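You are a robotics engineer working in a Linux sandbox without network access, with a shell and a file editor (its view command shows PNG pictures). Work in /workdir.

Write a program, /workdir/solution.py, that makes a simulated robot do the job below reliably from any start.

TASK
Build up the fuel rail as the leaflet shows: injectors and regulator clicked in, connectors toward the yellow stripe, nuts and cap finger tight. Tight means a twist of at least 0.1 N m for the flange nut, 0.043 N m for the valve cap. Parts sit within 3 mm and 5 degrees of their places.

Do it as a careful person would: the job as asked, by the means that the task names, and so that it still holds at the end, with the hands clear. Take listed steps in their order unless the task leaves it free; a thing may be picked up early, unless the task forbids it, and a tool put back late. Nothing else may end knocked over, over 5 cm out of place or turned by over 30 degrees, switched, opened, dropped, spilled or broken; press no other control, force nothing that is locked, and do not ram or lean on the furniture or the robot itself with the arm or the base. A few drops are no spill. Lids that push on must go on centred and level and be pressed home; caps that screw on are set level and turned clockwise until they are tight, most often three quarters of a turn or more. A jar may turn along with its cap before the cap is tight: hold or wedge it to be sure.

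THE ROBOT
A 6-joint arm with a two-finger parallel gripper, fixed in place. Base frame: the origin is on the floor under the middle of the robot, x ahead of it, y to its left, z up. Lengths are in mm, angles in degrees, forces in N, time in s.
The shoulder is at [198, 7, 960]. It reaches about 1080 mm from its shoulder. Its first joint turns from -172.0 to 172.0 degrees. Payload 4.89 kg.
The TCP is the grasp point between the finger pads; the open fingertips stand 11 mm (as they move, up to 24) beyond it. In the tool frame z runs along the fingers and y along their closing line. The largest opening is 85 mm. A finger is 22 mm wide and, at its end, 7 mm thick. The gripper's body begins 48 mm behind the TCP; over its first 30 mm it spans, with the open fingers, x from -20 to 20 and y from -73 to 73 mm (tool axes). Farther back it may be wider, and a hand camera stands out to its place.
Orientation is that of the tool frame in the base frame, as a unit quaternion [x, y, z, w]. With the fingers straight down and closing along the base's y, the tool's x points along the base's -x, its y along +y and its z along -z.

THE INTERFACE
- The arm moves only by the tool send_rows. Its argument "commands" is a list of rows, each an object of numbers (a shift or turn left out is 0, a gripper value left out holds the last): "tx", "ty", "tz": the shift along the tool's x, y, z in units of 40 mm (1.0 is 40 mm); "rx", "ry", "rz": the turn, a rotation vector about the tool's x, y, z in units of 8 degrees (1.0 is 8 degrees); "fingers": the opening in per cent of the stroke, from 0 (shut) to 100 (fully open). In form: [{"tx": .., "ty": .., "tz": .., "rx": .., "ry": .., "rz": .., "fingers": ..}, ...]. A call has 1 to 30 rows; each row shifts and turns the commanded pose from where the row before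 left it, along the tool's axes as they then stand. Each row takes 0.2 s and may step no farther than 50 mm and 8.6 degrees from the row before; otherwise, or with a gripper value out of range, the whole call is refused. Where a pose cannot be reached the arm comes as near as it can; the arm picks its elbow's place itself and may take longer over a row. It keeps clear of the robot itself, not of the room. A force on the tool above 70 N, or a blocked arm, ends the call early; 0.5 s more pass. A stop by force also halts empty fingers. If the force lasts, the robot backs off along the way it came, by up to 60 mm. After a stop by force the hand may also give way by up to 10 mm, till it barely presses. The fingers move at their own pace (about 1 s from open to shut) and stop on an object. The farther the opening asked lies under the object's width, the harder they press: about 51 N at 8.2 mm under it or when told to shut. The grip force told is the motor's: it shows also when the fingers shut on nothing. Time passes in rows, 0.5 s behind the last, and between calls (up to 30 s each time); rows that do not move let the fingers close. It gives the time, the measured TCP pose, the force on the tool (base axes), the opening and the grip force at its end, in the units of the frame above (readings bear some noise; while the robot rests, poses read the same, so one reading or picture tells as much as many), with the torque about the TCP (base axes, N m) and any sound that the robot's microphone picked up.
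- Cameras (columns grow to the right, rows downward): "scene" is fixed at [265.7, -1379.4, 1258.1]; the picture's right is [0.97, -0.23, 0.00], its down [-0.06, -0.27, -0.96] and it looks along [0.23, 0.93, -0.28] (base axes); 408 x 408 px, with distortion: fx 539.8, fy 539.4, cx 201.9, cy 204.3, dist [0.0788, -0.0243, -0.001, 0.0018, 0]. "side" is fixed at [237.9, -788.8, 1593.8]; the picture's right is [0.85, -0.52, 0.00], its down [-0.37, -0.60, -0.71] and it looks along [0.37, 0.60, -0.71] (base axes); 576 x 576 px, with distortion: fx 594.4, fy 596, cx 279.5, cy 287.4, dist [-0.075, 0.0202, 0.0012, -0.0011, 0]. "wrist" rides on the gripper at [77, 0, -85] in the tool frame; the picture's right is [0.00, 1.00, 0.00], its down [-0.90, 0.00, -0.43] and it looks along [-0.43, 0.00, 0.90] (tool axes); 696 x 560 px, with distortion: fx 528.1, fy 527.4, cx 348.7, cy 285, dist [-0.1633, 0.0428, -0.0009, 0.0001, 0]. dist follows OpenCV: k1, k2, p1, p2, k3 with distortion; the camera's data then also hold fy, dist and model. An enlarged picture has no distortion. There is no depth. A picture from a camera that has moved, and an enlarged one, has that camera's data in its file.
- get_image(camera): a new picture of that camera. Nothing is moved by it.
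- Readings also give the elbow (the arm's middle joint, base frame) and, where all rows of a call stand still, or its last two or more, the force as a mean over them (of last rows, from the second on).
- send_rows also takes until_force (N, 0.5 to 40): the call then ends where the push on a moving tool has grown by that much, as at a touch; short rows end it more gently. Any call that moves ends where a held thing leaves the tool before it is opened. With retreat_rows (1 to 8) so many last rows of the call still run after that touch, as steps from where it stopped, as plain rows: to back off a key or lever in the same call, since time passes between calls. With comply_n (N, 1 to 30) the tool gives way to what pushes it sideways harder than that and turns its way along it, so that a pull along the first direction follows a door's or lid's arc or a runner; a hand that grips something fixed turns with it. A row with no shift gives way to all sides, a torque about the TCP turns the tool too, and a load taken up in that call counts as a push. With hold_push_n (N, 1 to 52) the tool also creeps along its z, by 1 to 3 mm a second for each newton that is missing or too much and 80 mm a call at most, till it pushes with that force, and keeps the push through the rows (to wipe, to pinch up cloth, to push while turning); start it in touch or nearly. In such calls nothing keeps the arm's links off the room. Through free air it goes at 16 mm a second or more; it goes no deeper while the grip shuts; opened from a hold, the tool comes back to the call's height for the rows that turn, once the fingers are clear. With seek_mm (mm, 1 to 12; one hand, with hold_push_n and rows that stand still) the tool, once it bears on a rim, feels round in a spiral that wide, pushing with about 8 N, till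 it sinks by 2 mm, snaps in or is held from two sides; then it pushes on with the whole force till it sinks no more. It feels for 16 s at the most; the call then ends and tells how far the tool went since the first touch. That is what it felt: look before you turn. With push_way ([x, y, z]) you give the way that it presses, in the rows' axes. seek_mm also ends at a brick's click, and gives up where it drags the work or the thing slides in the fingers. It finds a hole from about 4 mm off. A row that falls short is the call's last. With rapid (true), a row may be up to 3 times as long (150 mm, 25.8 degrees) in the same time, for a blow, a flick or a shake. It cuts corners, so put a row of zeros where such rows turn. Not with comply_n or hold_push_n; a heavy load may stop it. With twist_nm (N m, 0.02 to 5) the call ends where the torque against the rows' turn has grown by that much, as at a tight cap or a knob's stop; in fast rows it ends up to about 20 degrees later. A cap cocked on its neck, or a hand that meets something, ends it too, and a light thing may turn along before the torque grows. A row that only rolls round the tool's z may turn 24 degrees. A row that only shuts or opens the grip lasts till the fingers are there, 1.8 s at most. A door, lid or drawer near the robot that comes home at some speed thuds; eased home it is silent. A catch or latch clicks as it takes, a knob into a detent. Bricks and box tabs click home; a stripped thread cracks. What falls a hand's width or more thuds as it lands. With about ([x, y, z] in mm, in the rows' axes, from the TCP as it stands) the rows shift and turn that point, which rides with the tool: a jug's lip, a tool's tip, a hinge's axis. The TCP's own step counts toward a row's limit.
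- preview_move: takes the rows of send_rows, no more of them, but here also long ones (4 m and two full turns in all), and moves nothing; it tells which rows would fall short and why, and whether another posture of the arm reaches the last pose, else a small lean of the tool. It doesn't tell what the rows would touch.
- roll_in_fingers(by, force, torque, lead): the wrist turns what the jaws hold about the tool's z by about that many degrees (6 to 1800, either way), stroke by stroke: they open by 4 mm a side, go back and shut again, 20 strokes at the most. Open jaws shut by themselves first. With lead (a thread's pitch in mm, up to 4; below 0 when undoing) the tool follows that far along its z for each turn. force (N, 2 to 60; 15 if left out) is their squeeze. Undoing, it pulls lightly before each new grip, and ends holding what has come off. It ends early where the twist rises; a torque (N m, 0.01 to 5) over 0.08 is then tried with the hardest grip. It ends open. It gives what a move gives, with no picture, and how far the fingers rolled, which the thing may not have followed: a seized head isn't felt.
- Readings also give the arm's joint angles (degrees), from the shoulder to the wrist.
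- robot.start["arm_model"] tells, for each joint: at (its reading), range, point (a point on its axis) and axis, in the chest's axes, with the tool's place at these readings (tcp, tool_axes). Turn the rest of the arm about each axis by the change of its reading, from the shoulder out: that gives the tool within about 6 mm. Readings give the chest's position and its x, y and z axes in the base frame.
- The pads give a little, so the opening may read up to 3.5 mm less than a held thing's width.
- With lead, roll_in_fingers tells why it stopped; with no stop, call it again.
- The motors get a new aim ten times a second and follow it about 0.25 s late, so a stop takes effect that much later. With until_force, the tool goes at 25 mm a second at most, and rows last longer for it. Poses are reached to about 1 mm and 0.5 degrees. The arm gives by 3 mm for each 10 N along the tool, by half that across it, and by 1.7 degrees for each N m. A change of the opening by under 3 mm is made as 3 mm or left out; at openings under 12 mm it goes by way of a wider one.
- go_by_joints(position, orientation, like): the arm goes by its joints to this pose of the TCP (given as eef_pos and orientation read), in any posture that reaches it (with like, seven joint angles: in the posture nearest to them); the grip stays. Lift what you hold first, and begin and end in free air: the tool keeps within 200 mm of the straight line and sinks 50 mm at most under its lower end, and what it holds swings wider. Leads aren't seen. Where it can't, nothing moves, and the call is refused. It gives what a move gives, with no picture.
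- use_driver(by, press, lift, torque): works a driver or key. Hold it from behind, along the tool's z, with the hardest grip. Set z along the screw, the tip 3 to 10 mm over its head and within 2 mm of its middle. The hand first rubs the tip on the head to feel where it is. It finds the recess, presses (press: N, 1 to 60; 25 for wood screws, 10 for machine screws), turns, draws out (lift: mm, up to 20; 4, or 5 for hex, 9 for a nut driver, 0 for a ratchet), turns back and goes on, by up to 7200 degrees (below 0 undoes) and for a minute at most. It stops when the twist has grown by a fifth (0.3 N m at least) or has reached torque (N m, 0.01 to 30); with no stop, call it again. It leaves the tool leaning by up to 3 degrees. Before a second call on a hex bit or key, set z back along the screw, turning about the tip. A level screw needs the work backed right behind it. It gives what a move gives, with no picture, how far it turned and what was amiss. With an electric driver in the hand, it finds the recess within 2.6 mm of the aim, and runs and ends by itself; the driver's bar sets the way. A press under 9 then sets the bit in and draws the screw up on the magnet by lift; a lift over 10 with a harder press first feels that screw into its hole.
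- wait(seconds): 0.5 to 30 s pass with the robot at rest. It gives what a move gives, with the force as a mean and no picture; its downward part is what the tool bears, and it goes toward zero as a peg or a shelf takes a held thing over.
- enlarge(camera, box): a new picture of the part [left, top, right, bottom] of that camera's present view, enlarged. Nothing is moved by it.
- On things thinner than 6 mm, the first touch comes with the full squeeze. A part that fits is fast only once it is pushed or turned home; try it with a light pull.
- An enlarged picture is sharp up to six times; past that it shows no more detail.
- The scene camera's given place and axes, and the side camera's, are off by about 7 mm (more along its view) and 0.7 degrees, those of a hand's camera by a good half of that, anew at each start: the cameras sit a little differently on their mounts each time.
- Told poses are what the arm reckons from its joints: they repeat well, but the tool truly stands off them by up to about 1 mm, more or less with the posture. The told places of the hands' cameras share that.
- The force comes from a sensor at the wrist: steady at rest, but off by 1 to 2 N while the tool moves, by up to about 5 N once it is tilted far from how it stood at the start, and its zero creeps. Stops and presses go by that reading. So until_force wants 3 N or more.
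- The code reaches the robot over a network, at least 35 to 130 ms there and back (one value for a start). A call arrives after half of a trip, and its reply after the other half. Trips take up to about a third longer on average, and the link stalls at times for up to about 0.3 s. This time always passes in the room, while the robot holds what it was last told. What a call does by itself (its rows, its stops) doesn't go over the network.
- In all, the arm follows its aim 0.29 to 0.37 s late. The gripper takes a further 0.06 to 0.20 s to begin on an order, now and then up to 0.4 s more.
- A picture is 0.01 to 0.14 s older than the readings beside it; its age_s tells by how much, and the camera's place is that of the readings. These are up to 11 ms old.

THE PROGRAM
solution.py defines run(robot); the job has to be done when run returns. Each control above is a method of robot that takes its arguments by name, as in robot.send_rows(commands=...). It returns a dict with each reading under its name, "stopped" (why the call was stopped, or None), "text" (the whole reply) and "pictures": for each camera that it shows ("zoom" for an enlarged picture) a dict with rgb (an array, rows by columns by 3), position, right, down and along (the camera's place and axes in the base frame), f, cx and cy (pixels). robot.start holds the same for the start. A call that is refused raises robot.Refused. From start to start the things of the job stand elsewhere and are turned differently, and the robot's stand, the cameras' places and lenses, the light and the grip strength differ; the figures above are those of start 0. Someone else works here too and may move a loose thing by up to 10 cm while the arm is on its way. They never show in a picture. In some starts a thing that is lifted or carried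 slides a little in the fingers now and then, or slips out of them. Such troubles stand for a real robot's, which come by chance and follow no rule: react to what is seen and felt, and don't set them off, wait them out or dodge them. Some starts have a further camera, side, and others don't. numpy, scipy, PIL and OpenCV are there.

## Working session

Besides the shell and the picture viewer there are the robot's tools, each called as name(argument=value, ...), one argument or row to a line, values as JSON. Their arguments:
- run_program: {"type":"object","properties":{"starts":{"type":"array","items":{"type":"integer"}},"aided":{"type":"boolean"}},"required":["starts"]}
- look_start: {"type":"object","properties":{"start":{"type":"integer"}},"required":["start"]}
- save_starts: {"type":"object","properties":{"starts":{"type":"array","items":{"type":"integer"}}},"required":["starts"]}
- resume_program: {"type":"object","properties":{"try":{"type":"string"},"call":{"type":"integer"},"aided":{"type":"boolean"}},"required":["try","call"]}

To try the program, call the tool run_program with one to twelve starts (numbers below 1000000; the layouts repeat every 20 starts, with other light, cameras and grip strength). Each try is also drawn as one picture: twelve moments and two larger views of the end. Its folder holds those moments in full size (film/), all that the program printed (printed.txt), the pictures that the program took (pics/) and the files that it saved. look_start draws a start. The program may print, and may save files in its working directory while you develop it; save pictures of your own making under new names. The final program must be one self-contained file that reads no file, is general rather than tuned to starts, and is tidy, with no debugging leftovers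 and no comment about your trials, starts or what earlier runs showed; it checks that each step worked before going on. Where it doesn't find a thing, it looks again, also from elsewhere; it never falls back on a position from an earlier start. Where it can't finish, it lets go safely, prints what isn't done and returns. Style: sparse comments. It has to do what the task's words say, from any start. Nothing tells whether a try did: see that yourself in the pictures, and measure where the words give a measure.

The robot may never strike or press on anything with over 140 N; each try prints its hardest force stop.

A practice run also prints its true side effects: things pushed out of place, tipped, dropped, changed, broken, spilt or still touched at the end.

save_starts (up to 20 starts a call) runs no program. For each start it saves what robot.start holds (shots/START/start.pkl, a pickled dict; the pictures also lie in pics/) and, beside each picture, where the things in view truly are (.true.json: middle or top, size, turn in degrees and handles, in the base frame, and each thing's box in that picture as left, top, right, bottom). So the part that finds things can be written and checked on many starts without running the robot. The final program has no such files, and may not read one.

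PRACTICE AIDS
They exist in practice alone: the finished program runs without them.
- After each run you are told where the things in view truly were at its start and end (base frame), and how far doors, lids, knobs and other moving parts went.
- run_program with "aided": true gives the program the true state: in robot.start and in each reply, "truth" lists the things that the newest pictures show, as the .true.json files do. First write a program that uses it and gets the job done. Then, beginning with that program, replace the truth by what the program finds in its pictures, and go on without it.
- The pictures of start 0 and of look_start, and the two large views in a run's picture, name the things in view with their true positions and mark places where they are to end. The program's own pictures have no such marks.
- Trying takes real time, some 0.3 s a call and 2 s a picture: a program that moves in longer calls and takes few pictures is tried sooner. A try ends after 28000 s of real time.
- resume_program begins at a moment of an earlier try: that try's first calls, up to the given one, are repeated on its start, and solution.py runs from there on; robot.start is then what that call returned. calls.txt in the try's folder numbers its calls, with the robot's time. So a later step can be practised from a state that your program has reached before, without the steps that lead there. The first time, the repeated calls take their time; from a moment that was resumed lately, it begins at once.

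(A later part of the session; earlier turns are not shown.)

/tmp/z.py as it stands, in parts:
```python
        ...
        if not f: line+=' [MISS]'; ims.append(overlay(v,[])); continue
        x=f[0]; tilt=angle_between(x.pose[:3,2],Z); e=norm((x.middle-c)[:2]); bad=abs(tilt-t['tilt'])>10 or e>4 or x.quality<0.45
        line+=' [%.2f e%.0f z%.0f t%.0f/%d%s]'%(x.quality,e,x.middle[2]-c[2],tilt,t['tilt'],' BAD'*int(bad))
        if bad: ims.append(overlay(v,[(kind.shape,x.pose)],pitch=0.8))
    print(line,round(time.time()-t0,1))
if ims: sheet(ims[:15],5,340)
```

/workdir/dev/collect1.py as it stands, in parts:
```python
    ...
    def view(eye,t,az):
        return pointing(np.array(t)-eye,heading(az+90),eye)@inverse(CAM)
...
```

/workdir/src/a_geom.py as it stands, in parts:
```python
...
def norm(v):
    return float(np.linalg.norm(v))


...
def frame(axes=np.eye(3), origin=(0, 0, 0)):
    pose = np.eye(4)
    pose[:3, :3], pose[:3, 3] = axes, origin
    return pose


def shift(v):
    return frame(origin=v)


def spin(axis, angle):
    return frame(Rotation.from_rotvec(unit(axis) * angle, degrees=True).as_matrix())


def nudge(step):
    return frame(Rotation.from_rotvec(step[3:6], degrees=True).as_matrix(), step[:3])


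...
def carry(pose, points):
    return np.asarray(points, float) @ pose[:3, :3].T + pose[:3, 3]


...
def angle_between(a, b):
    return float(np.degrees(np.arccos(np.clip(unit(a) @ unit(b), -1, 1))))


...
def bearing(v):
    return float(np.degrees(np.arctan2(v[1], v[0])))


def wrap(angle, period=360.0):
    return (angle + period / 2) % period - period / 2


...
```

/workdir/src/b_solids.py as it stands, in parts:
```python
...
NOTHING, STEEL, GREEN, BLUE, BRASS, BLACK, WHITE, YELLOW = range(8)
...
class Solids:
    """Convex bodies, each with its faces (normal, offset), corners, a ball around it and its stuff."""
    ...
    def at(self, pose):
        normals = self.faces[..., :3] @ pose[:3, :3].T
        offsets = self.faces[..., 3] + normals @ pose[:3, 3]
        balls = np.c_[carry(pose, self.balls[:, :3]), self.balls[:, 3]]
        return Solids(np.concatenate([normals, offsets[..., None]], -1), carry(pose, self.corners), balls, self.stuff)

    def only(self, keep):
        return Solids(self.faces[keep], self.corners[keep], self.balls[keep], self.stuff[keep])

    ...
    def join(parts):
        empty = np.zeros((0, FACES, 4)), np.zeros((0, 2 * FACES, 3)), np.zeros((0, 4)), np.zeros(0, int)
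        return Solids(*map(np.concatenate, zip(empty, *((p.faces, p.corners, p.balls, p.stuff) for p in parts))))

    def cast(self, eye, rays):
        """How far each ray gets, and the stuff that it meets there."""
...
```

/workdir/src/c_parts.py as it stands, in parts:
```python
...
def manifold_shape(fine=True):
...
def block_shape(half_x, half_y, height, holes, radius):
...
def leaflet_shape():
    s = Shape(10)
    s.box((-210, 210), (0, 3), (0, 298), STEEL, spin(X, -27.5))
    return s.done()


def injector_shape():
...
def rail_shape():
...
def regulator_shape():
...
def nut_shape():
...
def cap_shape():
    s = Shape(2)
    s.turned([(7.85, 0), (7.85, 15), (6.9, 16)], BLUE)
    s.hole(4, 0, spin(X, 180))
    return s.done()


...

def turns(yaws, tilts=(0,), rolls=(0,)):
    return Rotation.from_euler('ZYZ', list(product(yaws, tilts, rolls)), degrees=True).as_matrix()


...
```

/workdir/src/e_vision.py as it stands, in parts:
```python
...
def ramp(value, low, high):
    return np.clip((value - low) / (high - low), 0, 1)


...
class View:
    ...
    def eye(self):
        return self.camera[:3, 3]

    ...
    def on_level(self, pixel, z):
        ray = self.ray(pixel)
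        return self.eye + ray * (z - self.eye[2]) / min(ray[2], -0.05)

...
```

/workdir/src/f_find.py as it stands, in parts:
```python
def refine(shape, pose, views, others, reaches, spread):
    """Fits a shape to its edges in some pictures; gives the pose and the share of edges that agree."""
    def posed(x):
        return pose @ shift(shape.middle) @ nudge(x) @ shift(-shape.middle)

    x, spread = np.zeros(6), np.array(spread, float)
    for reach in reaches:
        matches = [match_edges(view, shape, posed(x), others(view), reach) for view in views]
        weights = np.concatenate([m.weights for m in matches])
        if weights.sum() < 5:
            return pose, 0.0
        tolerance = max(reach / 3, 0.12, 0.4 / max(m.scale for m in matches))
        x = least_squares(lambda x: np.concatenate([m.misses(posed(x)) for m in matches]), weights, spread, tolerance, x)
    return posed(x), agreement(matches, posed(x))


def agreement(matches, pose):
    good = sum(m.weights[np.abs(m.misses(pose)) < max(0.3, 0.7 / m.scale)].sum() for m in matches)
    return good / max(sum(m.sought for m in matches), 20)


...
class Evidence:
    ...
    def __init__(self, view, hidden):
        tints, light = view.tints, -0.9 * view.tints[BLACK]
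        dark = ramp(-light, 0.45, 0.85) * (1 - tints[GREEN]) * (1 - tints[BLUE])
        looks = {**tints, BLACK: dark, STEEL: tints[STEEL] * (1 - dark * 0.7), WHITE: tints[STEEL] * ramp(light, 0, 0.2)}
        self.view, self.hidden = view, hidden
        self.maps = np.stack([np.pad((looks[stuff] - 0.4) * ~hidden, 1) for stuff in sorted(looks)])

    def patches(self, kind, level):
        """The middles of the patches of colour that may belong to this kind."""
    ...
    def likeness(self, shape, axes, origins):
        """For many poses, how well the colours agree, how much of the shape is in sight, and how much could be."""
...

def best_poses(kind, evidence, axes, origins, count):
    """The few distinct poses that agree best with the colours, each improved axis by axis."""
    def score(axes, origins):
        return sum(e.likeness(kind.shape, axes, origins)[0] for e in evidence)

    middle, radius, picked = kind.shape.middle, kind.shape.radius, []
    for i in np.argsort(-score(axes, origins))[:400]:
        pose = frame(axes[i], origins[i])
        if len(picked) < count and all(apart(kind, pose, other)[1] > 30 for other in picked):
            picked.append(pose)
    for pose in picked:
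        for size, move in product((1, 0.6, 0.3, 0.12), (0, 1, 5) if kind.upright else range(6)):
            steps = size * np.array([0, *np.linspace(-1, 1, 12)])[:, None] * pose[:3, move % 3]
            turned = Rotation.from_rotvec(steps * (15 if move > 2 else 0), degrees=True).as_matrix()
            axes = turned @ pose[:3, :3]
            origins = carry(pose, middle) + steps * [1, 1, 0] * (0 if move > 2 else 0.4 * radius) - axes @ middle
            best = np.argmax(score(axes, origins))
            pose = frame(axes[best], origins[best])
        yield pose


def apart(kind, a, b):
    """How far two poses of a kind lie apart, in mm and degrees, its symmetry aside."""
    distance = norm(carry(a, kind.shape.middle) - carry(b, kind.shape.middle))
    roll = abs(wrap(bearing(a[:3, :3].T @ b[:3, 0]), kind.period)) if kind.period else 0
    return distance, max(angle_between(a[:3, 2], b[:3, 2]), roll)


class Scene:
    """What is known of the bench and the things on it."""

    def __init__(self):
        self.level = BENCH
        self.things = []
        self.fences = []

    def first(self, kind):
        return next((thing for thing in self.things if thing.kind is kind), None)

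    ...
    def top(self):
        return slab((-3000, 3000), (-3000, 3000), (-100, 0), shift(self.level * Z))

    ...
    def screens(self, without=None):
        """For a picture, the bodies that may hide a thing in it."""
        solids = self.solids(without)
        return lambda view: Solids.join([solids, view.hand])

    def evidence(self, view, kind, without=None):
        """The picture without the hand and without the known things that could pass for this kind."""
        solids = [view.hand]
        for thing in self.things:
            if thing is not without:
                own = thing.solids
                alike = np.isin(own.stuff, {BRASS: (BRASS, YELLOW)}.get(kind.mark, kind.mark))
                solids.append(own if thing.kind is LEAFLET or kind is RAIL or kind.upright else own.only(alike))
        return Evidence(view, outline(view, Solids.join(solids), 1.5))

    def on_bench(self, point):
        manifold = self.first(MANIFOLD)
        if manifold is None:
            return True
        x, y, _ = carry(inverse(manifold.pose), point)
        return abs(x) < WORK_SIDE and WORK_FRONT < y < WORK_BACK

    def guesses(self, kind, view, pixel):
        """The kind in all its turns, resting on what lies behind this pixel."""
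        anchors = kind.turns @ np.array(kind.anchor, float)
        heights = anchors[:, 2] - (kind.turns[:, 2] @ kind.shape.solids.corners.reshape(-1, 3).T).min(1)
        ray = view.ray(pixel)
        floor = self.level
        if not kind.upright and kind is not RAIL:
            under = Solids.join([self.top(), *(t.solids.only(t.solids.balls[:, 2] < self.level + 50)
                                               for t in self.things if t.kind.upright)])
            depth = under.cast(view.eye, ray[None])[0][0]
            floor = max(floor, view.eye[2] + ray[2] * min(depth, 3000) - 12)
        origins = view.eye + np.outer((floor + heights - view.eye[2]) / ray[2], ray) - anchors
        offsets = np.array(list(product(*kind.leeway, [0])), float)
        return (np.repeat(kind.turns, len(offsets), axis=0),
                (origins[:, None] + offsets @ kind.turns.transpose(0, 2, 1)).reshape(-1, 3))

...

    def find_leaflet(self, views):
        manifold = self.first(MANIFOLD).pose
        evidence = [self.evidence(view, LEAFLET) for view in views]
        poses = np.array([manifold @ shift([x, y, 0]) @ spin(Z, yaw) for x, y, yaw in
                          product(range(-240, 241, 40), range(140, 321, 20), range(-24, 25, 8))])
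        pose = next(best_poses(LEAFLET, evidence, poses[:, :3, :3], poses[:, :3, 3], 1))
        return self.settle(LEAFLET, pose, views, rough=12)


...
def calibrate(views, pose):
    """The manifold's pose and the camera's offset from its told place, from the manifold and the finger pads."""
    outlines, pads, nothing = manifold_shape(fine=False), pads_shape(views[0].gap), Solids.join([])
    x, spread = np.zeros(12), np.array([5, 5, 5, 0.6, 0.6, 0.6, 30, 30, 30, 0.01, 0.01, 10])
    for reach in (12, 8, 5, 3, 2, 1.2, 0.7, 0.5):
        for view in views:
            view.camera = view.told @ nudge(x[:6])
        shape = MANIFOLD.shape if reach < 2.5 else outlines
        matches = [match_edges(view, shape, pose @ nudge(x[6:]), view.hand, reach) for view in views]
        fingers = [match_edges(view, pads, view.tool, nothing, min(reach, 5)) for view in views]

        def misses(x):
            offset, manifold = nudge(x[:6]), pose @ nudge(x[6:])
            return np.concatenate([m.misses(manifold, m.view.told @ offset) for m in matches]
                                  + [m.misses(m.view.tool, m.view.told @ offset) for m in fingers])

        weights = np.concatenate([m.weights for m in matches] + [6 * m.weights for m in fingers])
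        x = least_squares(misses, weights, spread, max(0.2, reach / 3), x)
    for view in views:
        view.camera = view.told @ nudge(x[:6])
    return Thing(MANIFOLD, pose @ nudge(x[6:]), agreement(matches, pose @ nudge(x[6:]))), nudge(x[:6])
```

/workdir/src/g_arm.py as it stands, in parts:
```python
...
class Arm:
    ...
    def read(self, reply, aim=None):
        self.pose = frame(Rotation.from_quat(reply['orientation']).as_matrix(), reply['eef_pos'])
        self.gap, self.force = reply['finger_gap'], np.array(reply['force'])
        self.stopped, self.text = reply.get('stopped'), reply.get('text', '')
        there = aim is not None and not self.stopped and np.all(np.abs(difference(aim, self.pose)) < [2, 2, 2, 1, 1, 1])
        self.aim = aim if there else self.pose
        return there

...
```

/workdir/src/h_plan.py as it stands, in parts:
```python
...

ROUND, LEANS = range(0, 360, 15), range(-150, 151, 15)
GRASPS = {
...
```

View /tmp/a.png

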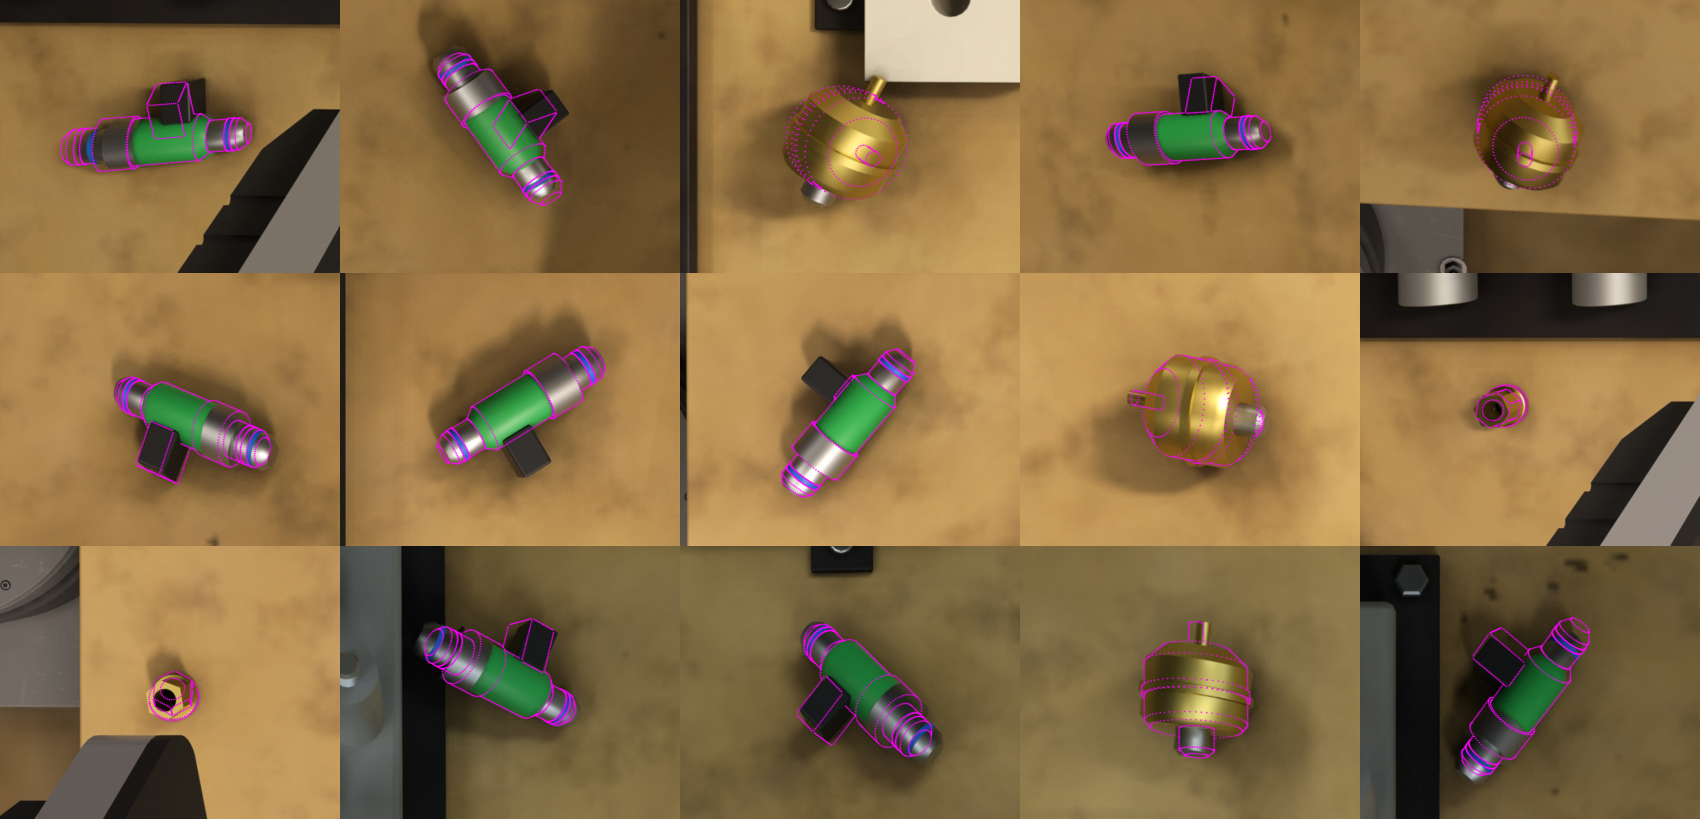

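```bash
cd /workdir && python3 - <<'E'
p='src/c_parts.py'; s=open(p).read()
a=s.index('def turns(')
s=s[:a]+'''def turns(yaws, tilt=0, rolls=(0,)):
    return Rotation.from_euler('ZYZ', list(product(yaws, [tilt], rolls)), degrees=True).as_matrix()


def lying(tilt, roll, shape):
    """The pose in which a shape rests on a level top at the origin, tipped and rolled like this."""
    pose = spin(Y, tilt) @ spin(Z, roll) @ shift(-shape.middle)
    return shift(-carry(pose, shape.points)[:, 2].min() * Z) @ pose


@dataclass(eq=False)
class Kind:
    name: str
    shape: Shape
    mark: int           # the stuff by which it is spotted
    anchor: tuple       # the middle of that patch
    area: tuple         # the least and most that is seen of it, in mm2
    turns: list         # for each way in which it may rest, how it may be turned
    rests: tuple = ()   # tilts and rolls in which it can be laid on the bench; none if it is fixed
    period: float = 360  # it looks the same when turned by this about z; 0 if round
    leeway: tuple = ((0,), (0,))  # how far the patch's middle may lie off the anchor, along x and y


ROUND = range(0, 360, 15)
SMALL_HOLES, LARGE_HOLES = ((0, 0),), tuple(product((-25, 25), (-30, 30)))
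SMALL_TOP, LARGE_TOP = 17.7, 22.0
MANIFOLD = Kind('manifold', manifold_shape(), BLACK, (0, 0, 8), (7000, 50000), [turns(range(0, 360, 4))],
                leeway=(range(-100, 101, 25), range(-60, 61, 12)))
LARGE_BLOCK = Kind('injector block', block_shape(50, 55, LARGE_TOP, LARGE_HOLES, 7.7), WHITE, (0, 0, 22),
                   (5000, 18000), [turns(range(0, 180, 5))], period=180, leeway=((-20, 0, 20),) * 2)
SMALL_BLOCK = Kind('regulator block', block_shape(30, 30, SMALL_TOP, SMALL_HOLES, 7), WHITE, (0, 0, 18),
                   (1800, 6000), [turns(range(0, 180, 5))], period=180, leeway=((-10, 0, 10),) * 2)
LEAFLET = Kind('leaflet', leaflet_shape(), STEEL, (0, 0, 0), (0, 0), [])
INJECTOR = Kind('injector', injector_shape(), GREEN, (0, 0, 38), (90, 1500),
                [turns(ROUND, 92, (-81, 81)), turns(ROUND), turns(ROUND, 180),
                 *(turns(ROUND, tilt, range(0, 360, 30)) for tilt in (35, 60, 77, 92, 107, 128))],
                ((92, 81), (92, -81)))
RAIL = Kind('rail', rail_shape(), STEEL, (0, 0, 26), (2000, 14000),
            [turns(range(0, 360, 3)) @ spin(X, roll)[:3, :3] for roll in (0, 90, -55, -160)],
            ((0, 0),), leeway=(range(-90, 91, 30), (0,)))
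REGULATOR = Kind('regulator', regulator_shape(), BRASS, (0, 0, 25), (450, 2400),
                 [turns(ROUND, tilt) for tilt in (90, 0, 45, 68, 112, 140)], ((90, 0),), period=0)
NUT = Kind('flange nut', nut_shape(), BRASS, (0, 0, 5), (45, 480),
           [turns(range(0, 60, 10)), turns(range(0, 60, 10), 180), turns(ROUND, 104, (30,))],
           ((0, 0), (104, 30)), period=60)
CAP = Kind('valve cap', cap_shape(), BLUE, (0, 0, 8), (110, 520),
           [turns([0]), turns([0], 180), turns(ROUND, 90)], ((0, 0), (90, 0)), period=0)
NEEDED = {INJECTOR: 4, RAIL: 1, REGULATOR: 1, NUT: 2, CAP: 1}


@dataclass(eq=False)
class Thing:
    kind: Kind
    pose: np.ndarray
    quality: float = 0.0  # the share of its edges that the pictures showed
    edges: float = 0.0    # how many were sought
    fitted: bool = False

    @property
    def middle(self):
        return carry(self.pose, self.kind.shape.middle)

    @property
    def solids(self):
        return self.kind.shape.solids.at(self.pose)

    @property
    def merit(self):
        return (self.quality - 0.3) * self.edges
'''
open(p,'w').write(s)

p='src/h_plan.py'; s=open(p).read()
s=s.replace("ROUND, LEANS = range(0, 360, 15), range(-150, 151, 15)","LEANS = range(-150, 151, 15)")
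open(p,'w').write(s)

p='src/f_find.py'; s=open(p).read()
s=s.replace('''"""Fits a shape to its edges in some pictures; gives the pose and the share of edges that agree."""''','''"""Fits a shape to its edges in some pictures; gives the pose, and its agreement with them."""''')
s=s.replace("            return pose, 0.0\n","            return pose, 0.0, 0.0\n")
s=s.replace("    return posed(x), agreement(matches, posed(x))","    return posed(x), *agreement(matches, posed(x))")
s=s.replace('''def agreement(matches, pose):
''','''def agreement(matches, pose):
    """The share of the edge points that were found in their places, and their number."""
''')
s=s.replace("    return good / max(sum(m.sought for m in matches), 20)","    sought = max(sum(m.sought for m in matches), 20)\n    return good / sought, sought")
s=s.replace("agreement(matches, pose @ nudge(x[6:])))","*agreement(matches, pose @ nudge(x[6:])))")
a=s.index('def best_poses'); b=s.index('class Scene')
s=s[:a]+'''def best_poses(kind, evidence, axes, origins, count):
    """The few distinct poses that agree best with the colours, each slid and turned on the bench to agree better."""
    def score(axes, origins):
        return sum(e.likeness(kind.shape, axes, origins)[0] for e in evidence)

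    middle, picked = kind.shape.middle, []
    for i in np.argsort(-score(axes, origins))[:200]:
        pose = frame(axes[i], origins[i])
        if len(picked) < count and all(apart(kind, pose, other)[1] > 50 for other in picked):
            picked.append(pose)
    for pose in picked:
        for size, (move, turn) in product((1, 0.5, 0.2), ((X, 0), (Y, 0), (0 * X, 12))):
            steps = size * np.array([0, *np.linspace(-1, 1, 12)])[:, None]
            axes = Rotation.from_rotvec(steps * turn * Z, degrees=True).as_matrix() @ pose[:3, :3]
            way = spin(Z, bearing(pose[:3, 0] if pose[2, 2] > 0.99 or kind in (RAIL, LEAFLET) else pose[:3, 2]))[:3, :3] @ move
            origins = carry(pose, middle) + steps * way * 0.3 * kind.shape.radius - axes @ middle
            best = np.argmax(score(axes, origins))
            pose = frame(axes[best], origins[best])
        yield pose


def apart(kind, a, b):
    """How far two poses of a kind lie apart, in mm and degrees, its symmetry aside."""
    distance = norm(carry(a, kind.shape.middle) - carry(b, kind.shape.middle))
    roll = abs(wrap(bearing(a[:3, :3].T @ b[:3, 0]), kind.period)) if kind.period else 0
    return distance, max(angle_between(a[:3, 2], b[:3, 2]), roll)


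'''+s[b:]
a=s.index('    def guesses'); b=s.index('    def find_leaflet')
s=s[:a]+'''    def floor(self, kind, view, pixel):
        """The height of what a thing seen at this pixel rests on."""
        if kind is RAIL or not kind.rests:
            return self.level
        under = self.solids()
        under = Solids.join([self.top(), under.only(under.balls[:, 2] < self.level + 50), ])
        ray = view.ray(pixel)
        return max(self.level, view.eye[2] + ray[2] * min(under.cast(view.eye, ray[None])[0][0], 3000) - 12)

    def settle(self, kind, pose, views, without=None, rough=3.0):
        """The thing at the pose near this one that fits the pictures."""
        reaches = [r for r in (12, 6, 3, 2, 1.3, 0.8) if r <= rough] + [0.5]
        spread = (4, 4, 4, 8, 8, 8) if kind.rests else (20, 20, 0.7, 0.01, 0.01, 10)
        return Thing(kind, *refine(kind.shape, pose, views, self.screens(without), reaches, spread))

    def spot(self, kind, view, without=None, near=None):
        """The things of this kind that a picture shows, besides the known ones, the clearest first."""
        evidence, found = self.evidence(view, kind, without), []
        offsets, corners = np.array(list(product(*kind.leeway, [0]))), kind.shape.solids.corners.reshape(-1, 3)
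        for pixel in evidence.patches(kind, self.level + 15):
            point = view.on_level(pixel, self.level + 15)
            if not self.on_bench(point) or (near is not None and norm((point - near)[:2]) > 130 + kind.shape.radius):
                continue
            ray, floor, tries = view.ray(pixel), self.floor(kind, view, pixel), []
            for axes in kind.turns:
                anchors = axes @ np.array(kind.anchor, float)
                heights = floor + anchors[:, 2] - (axes[:, 2] @ corners.T).min(1)
                origins = view.eye + np.outer((heights - view.eye[2]) / ray[2], ray) - anchors
                origins = (origins[:, None] + offsets @ axes.transpose(0, 2, 1)).reshape(-1, 3)
                for pose in best_poses(kind, [evidence], np.repeat(axes, len(offsets), 0), origins, 2):
                    thing = self.settle(kind, pose, [view], without, 6 if kind.shape.radius > 60 else 3)
                    votes, seen, whole = np.ravel(evidence.likeness(kind.shape, thing.pose[None, :3, :3], thing.pose[None, :3, 3]))
                    thing.quality *= ramp(votes / max(seen, 1), -0.1, 0.2) * ramp(seen / whole, 0.3, 0.7)
                    tries.append(thing)
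            found.append(max(tries, key=lambda thing: thing.merit if thing.merit > 0 else thing.quality - 1))
        return sorted(found, key=lambda thing: -thing.quality)

'''+s[b:]
s=s.replace("kind is RAIL or kind.upright else","kind is RAIL or not kind.rests else")
s=s.replace("""        under = self.solids()
        under = Solids.join([self.top(), under.only(under.balls[:, 2] < self.level + 50), ])
""","""        under = Solids.join([self.top(), *(thing.solids for thing in self.things if not thing.kind.rests)])
        under = under.only(under.balls[:, 2] < self.level + 50)
""")
open(p,'w').write(s)
E
sed -i 's/ or e>4 or/ or e>12 or/' /tmp/z.py; python3 /tmp/z.py inj,reg,nut,cap
```

```text
0: [0.79 e0 z-2 t92/92] [0.74 e3 z-2 t92/92] [0.82 e2 z-1 t92/92] [0.82 e1 z-3 t92/92] [0.33 e3 z3 t72/87 BAD] [0.55 e3 z-0 t3/0] [0.64 e1 z-0 t1/0] [0.77 e1 z-2 t0/0] 7.2
4: [0.59 e2 z-1 t92/92] [0.75 e1 z-1 t92/92] [0.76 e0 z-2 t92/92] [0.74 e2 z-1 t92/92] [0.46 e2 z0 t90/90] [0.84 e3 z-1 t1/0] [0.70 e2 z-2 t1/0] [0.75 e1 z-3 t0/0] 7.1
1: [0.78 e1 z-0 t92/92] [0.81 e1 z2 t90/92] [0.74 e1 z-1 t91/92] [0.74 e1 z-1 t92/92] [0.48 e1 z0 t90/90] [0.80 e1 z0 t1/0] [0.12 e9 z2 t103/0 BAD] [0.80 e1 z-1 t1/0] 7.1
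2: [0.74 e1 z-1 t92/92] [0.78 e1 z-3 t103/104] [0.76 e2 z-2 t92/92] [0.77 e1 z-0 t92/92] [0.53 e1 z0 t90/90] [0.48 e1 z-1 t2/0] [0.55 e0 z-1 t2/0] [0.77 e1 z-1 t0/0] 6.6
3: [0.79 e2 z-2 t92/92] [0.76 e3 z-0 t92/92] [0.79 e2 z1 t86/87] [0.74 e3 z-2 t92/92] [0.59 e1 z-1 t90/90] [0.78 e2 z0 t1/0] [0.71 e2 z-0 t0/0] [0.80 e2 z-1 t0/0] 6.8
5: [0.80 e0 z-1 t92/92] [0.77 e2 z-1 t92/92] [0.80 e9 z-4 t92/92] [0.72 e2 z3 t91/92] [0.51 e1 z0 t90/90] [0.65 e1 z-1 t1/0] [0.79 e2 z-0 t1/0] [0.89 e1 z-2 t0/0] 6.6
6: [0.71 e13 z-2 t92/92 BAD] [0.73 e13 z-2 t93/92 BAD] [0.74 e1 z-2 t108/108] [0.72 e2 z2 t105/104] [0.39 e1 z1 t67/67 BAD] [0.83 e1 z-1 t1/0] [0.77 e1 z-1 t0/0] [0.79 e2 z-3 t1/0] 6.9
7: [0.77 e1 z-0 t91/92] [0.78 e1 z-2 t92/92] [0.76 e2 z-3 t92/92] [0.74 e12 z-1 t108/106] [0.58 e1 z-0 t90/90] [nozoom] [0.65 e2 z-1 t0/0] [0.81 e2 z-2 t0/0] 6.7
10: [0.78 e1 z-1 t92/92] [0.79 e2 z-2 t92/92] [0.76 e1 z-1 t92/92] [0.70 e5 z-2 t107/106] [nozoom] [0.79 e1 z-1 t1/0] [0.77 e1 z-1 t1/0] [0.77 e2 z-3 t1/0] 6.0
12: [0.72 e1 z-3 t93/92] [0.78 e1 z-1 t90/91] [0.73 e1 z-2 t92/92] [0.76 e1 z-3 t92/92] [0.19 e3 z2 t43/90 BAD] [0.70 e1 z-2 t1/0] [0.63 e0 z-1 t1/0] [0.73 e1 z-2 t1/0] 6.1
13: [0.75 e4 z-3 t91/92] [0.66 e2 z-2 t92/92] [0.74 e1 z-2 t92/92] [0.76 e2 z-2 t92/92] [0.56 e1 z-1 t90/90] [0.61 e1 z-2 t1/0] [0.65 e1 z-2 t0/0] [0.65 e0 z-3 t0/0] 6.8
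16: [0.74 e1 z-3 t92/92] [0.77 e1 z-1 t92/92] [0.80 e12 z-8 t90/90] [0.57 e8 z-5 t8/8] [0.26 e1 z-2 t88/90 BAD] [0.75 e1 z-3 t0/0] [0.69 e0 z-3 t2/0] [0.76 e2 z-3 t0/0] 7.0
17: [0.72 e1 z-4 t92/92] [0.76 e1 z-1 t77/77] [nozoom] [0.78 e1 z-2 t92/92] [0.63 e1 z1 t90/90] [0.50 e1 z-1 t1/0] [0.79 e1 z-0 t0/0] [0.91 e2 z-2 t8/0] 5.8
```

View /tmp/a.png

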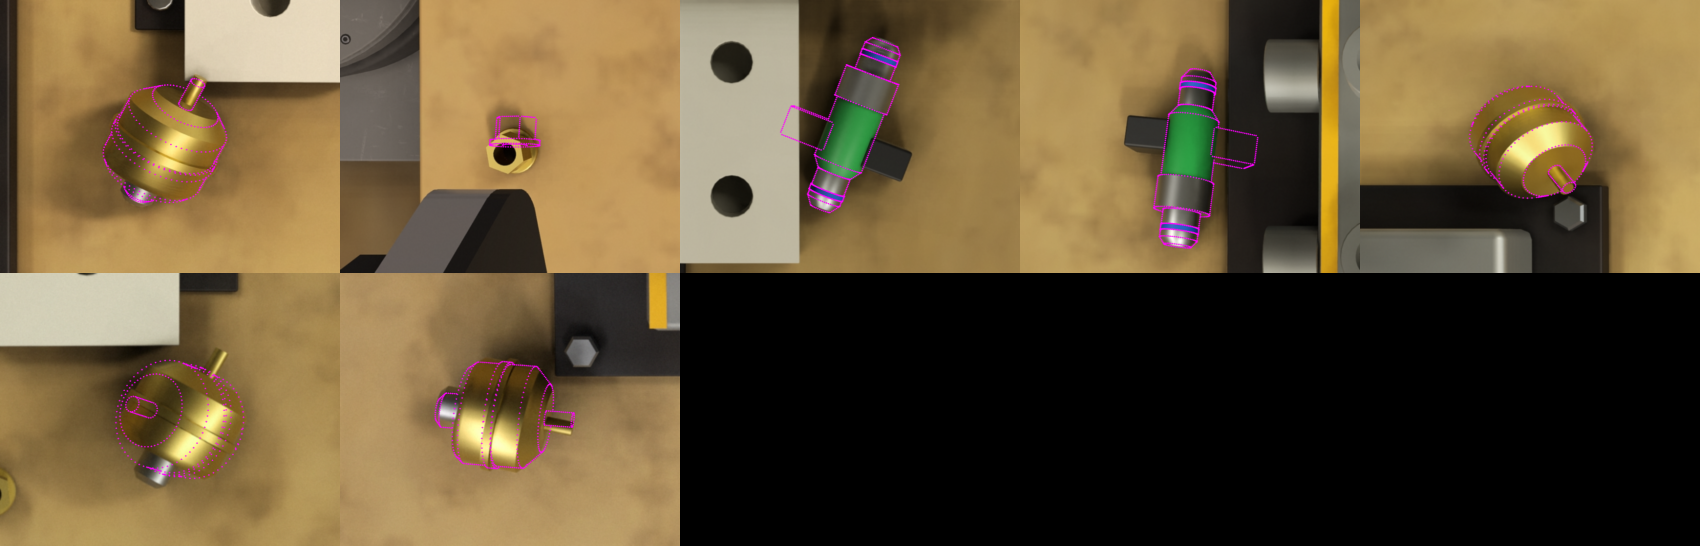

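```bash
cd /workdir && python3 - <<'E'
p='src/f_find.py'; s=open(p).read()
s=s.replace("dark = ramp(-light, 0.45, 0.85) * (1 - tints[GREEN]) * (1 - tints[BLUE])","dark = np.maximum(ramp(-light, 0.45, 0.85) * tints[STEEL], ramp(-light, 1, 1.4)) * (1 - tints[GREEN]) * (1 - tints[BLUE])")
a=s.index('    def spot('); b=s.index('    def find_leaflet')
s=s[:a]+'''    def polish(self, thing, views, without=None):
        """The best fit among those that start a little turned from this one."""
        kind = thing.kind
        moves = [spin(X, 10), spin(X, -10), spin(Y, 10), spin(Y, -10)] + [spin(Z, a) for a in (-40, 40, 180) if kind is INJECTOR]
        for _ in range(3):
            starts = [thing.pose @ shift(kind.shape.middle) @ move @ shift(-kind.shape.middle) for move in [np.eye(4)] + moves]
            best = max((self.settle(kind, pose, views, without) for pose in starts), key=lambda t: t.merit)
            if best.quality < thing.quality + 0.03:
                return max(best, thing, key=lambda t: t.merit)
            thing = best
        return thing

    def guesses(self, kind, evidence, pixel):
        """For each way in which it may rest, the likeliest poses of a thing seen at this pixel."""
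        view = evidence.view
        ray, floor = view.ray(pixel), self.floor(kind, view, pixel)
        offsets, corners = np.array(list(product(*kind.leeway, [0]))), kind.shape.solids.corners.reshape(-1, 3)
        for axes in kind.turns:
            anchors = axes @ np.array(kind.anchor, float)
            heights = floor + anchors[:, 2] - (axes[:, 2] @ corners.T).min(1)
            origins = view.eye + np.outer((heights - view.eye[2]) / ray[2], ray) - anchors
            origins = (origins[:, None] + offsets @ axes.transpose(0, 2, 1)).reshape(-1, 3)
            yield from best_poses(kind, [evidence], np.repeat(axes, len(offsets), 0), origins, 2)

    def spot(self, kind, view, without=None, near=None, within=130.0):
        """The things of this kind that a picture shows, besides the known ones, the clearest first."""
        evidence, found, large = self.evidence(view, kind, without), [], kind.shape.radius > 50
        for pixel in evidence.patches(kind, self.level + 15):
            point = view.on_level(pixel, self.level + 15)
            if self.on_bench(point) and (near is None or norm((point - near)[:2]) < within):
                thing = max((self.settle(kind, pose, [view], without, 6 if large else 3)
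                             for pose in self.guesses(kind, evidence, pixel)), key=lambda t: t.merit)
                if not large:
                    thing = self.polish(thing, [view], without)
                votes, seen, whole = np.ravel(evidence.likeness(kind.shape, thing.pose[None, :3, :3], thing.pose[None, :3, 3]))
                thing.quality *= ramp(votes / max(seen, 1), -0.1, 0.15) * ramp(seen / whole, 0.3, 0.7)
                found.append(thing)
        return sorted(found, key=lambda thing: -thing.quality)

'''+s[b:]
open(p,'w').write(s)
p='src/c_parts.py'; s=open(p).read()
s=s.replace("        return (self.quality - 0.3) * self.edges","        return self.quality ** 2 * self.edges ** 0.7")
open(p,'w').write(s)
E
sed -i 's/x.quality<0.45/x.quality<0.4/; s/if bad: ims/if bad or (kind is REGULATOR and s in (1,2,17)): ims/; s/sheet(ims\[:15\],5,340)/sheet(ims[:6],3,600)/' /tmp/z.py; python3 /tmp/z.py inj,reg,nut,cap
```

```text
0: [0.79 e0 z-2 t92/92] [0.74 e2 z-3 t92/92] [0.82 e2 z-1 t92/92] [0.82 e1 z-3 t92/92] [0.64 e3 z1 t86/87] [0.73 e3 z0 t1/0] [0.78 e1 z-0 t0/0] [0.78 e1 z-2 t0/0] 9.9
4: [0.59 e1 z-1 t92/92] [0.77 e1 z-2 t92/92] [0.73 e1 z3 t92/92] [0.74 e2 z-1 t92/92] [0.47 e2 z1 t90/90] [0.87 e2 z0 t1/0] [0.75 e2 z-2 t1/0] [0.76 e1 z-3 t0/0] 10.6
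1: [0.79 e1 z-0 t92/92] [0.81 e1 z0 t91/92] [0.77 e1 z-1 t92/92] [0.77 e1 z-0 t91/92] [0.48 e1 z0 t90/90] [0.85 e2 z2 t3/0] [0.00 e2 z-1 t166/0 BAD] [0.86 e1 z-2 t8/0] 10.1
2: [0.75 e2 z-1 t92/92] [0.80 e1 z-3 t103/104] [0.77 e2 z-2 t92/92] [0.77 e1 z-1 t92/92] [0.53 e1 z0 t90/90] [0.51 e1 z-1 t4/0] [0.56 e0 z-1 t2/0] [0.79 e1 z-1 t1/0] 9.4
3: [0.79 e2 z-2 t92/92] [0.77 e3 z0 t92/92] [0.79 e2 z1 t86/87] [0.75 e3 z-2 t92/92] [0.59 e1 z-1 t90/90] [0.80 e2 z0 t2/0] [0.84 e2 z1 t0/0] [0.82 e2 z-1 t0/0] 10.1
5: [0.81 e0 z-1 t92/92] [0.78 e2 z-2 t92/92] [0.80 e9 z-4 t92/92] [0.74 e2 z2 t91/92] [0.52 e1 z0 t90/90] [0.69 e1 z-0 t1/0] [0.81 e2 z0 t2/0] [0.91 e1 z-2 t0/0] 9.4
6: [0.85 e1 z-3 t91/92] [0.77 e12 z-5 t92/92 BAD] [0.76 e1 z-0 t108/108] [0.72 e2 z2 t105/104] [0.46 e2 z3 t67/67] [0.85 e1 z-1 t1/0] [0.83 e0 z0 t0/0] [0.80 e2 z-3 t0/0] 11.3
7: [0.77 e1 z-0 t91/92] [0.79 e1 z-3 t92/92] [0.77 e2 z-3 t92/92] [0.79 e2 z-4 t105/106] [0.58 e1 z-0 t90/90] [nozoom] [0.70 e2 z-1 t0/0] [0.84 e2 z-2 t1/0] 9.7
10: [0.78 e1 z-1 t92/92] [0.79 e1 z-2 t92/92] [0.76 e0 z-1 t92/92] [0.75 e6 z-6 t106/106] [nozoom] [0.79 e1 z-1 t1/0] [0.61 e1 z-2 t2/0] [0.78 e2 z-3 t1/0] 9.4
12: [0.75 e2 z-6 t92/92] [0.78 e1 z-1 t90/91] [0.74 e1 z-2 t92/92] [0.77 e2 z-3 t91/92] [0.25 e3 z1 t55/90 BAD] [0.67 e1 z-2 t1/0] [0.63 e0 z-0 t1/0] [0.74 e1 z-3 t1/0] 9.1
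13: [0.79 e1 z-4 t93/92] [0.66 e2 z-2 t92/92] [0.75 e1 z-2 t92/92] [0.76 e2 z-2 t92/92] [0.56 e1 z-1 t90/90] [0.64 e1 z-1 t1/0] [0.70 e1 z-1 t2/0] [0.68 e0 z-4 t1/0] 10.3
16: [0.74 e1 z-2 t91/92] [0.77 e1 z-1 t92/92] [0.82 e2 z-4 t89/90] [0.66 e11 z3 t9/8] [0.62 e1 z-1 t90/90] [0.75 e1 z-3 t0/0] [0.69 e0 z-3 t2/0] [0.77 e2 z-3 t1/0] 12.7
17: [0.72 e1 z-4 t92/92] [0.76 e1 z-1 t77/77] [nozoom] [0.78 e1 z-2 t92/92] [0.63 e1 z1 t90/90] [0.52 e1 z-1 t1/0] [0.83 e1 z1 t0/0] [0.93 e2 z-3 t9/0] 8.4
```

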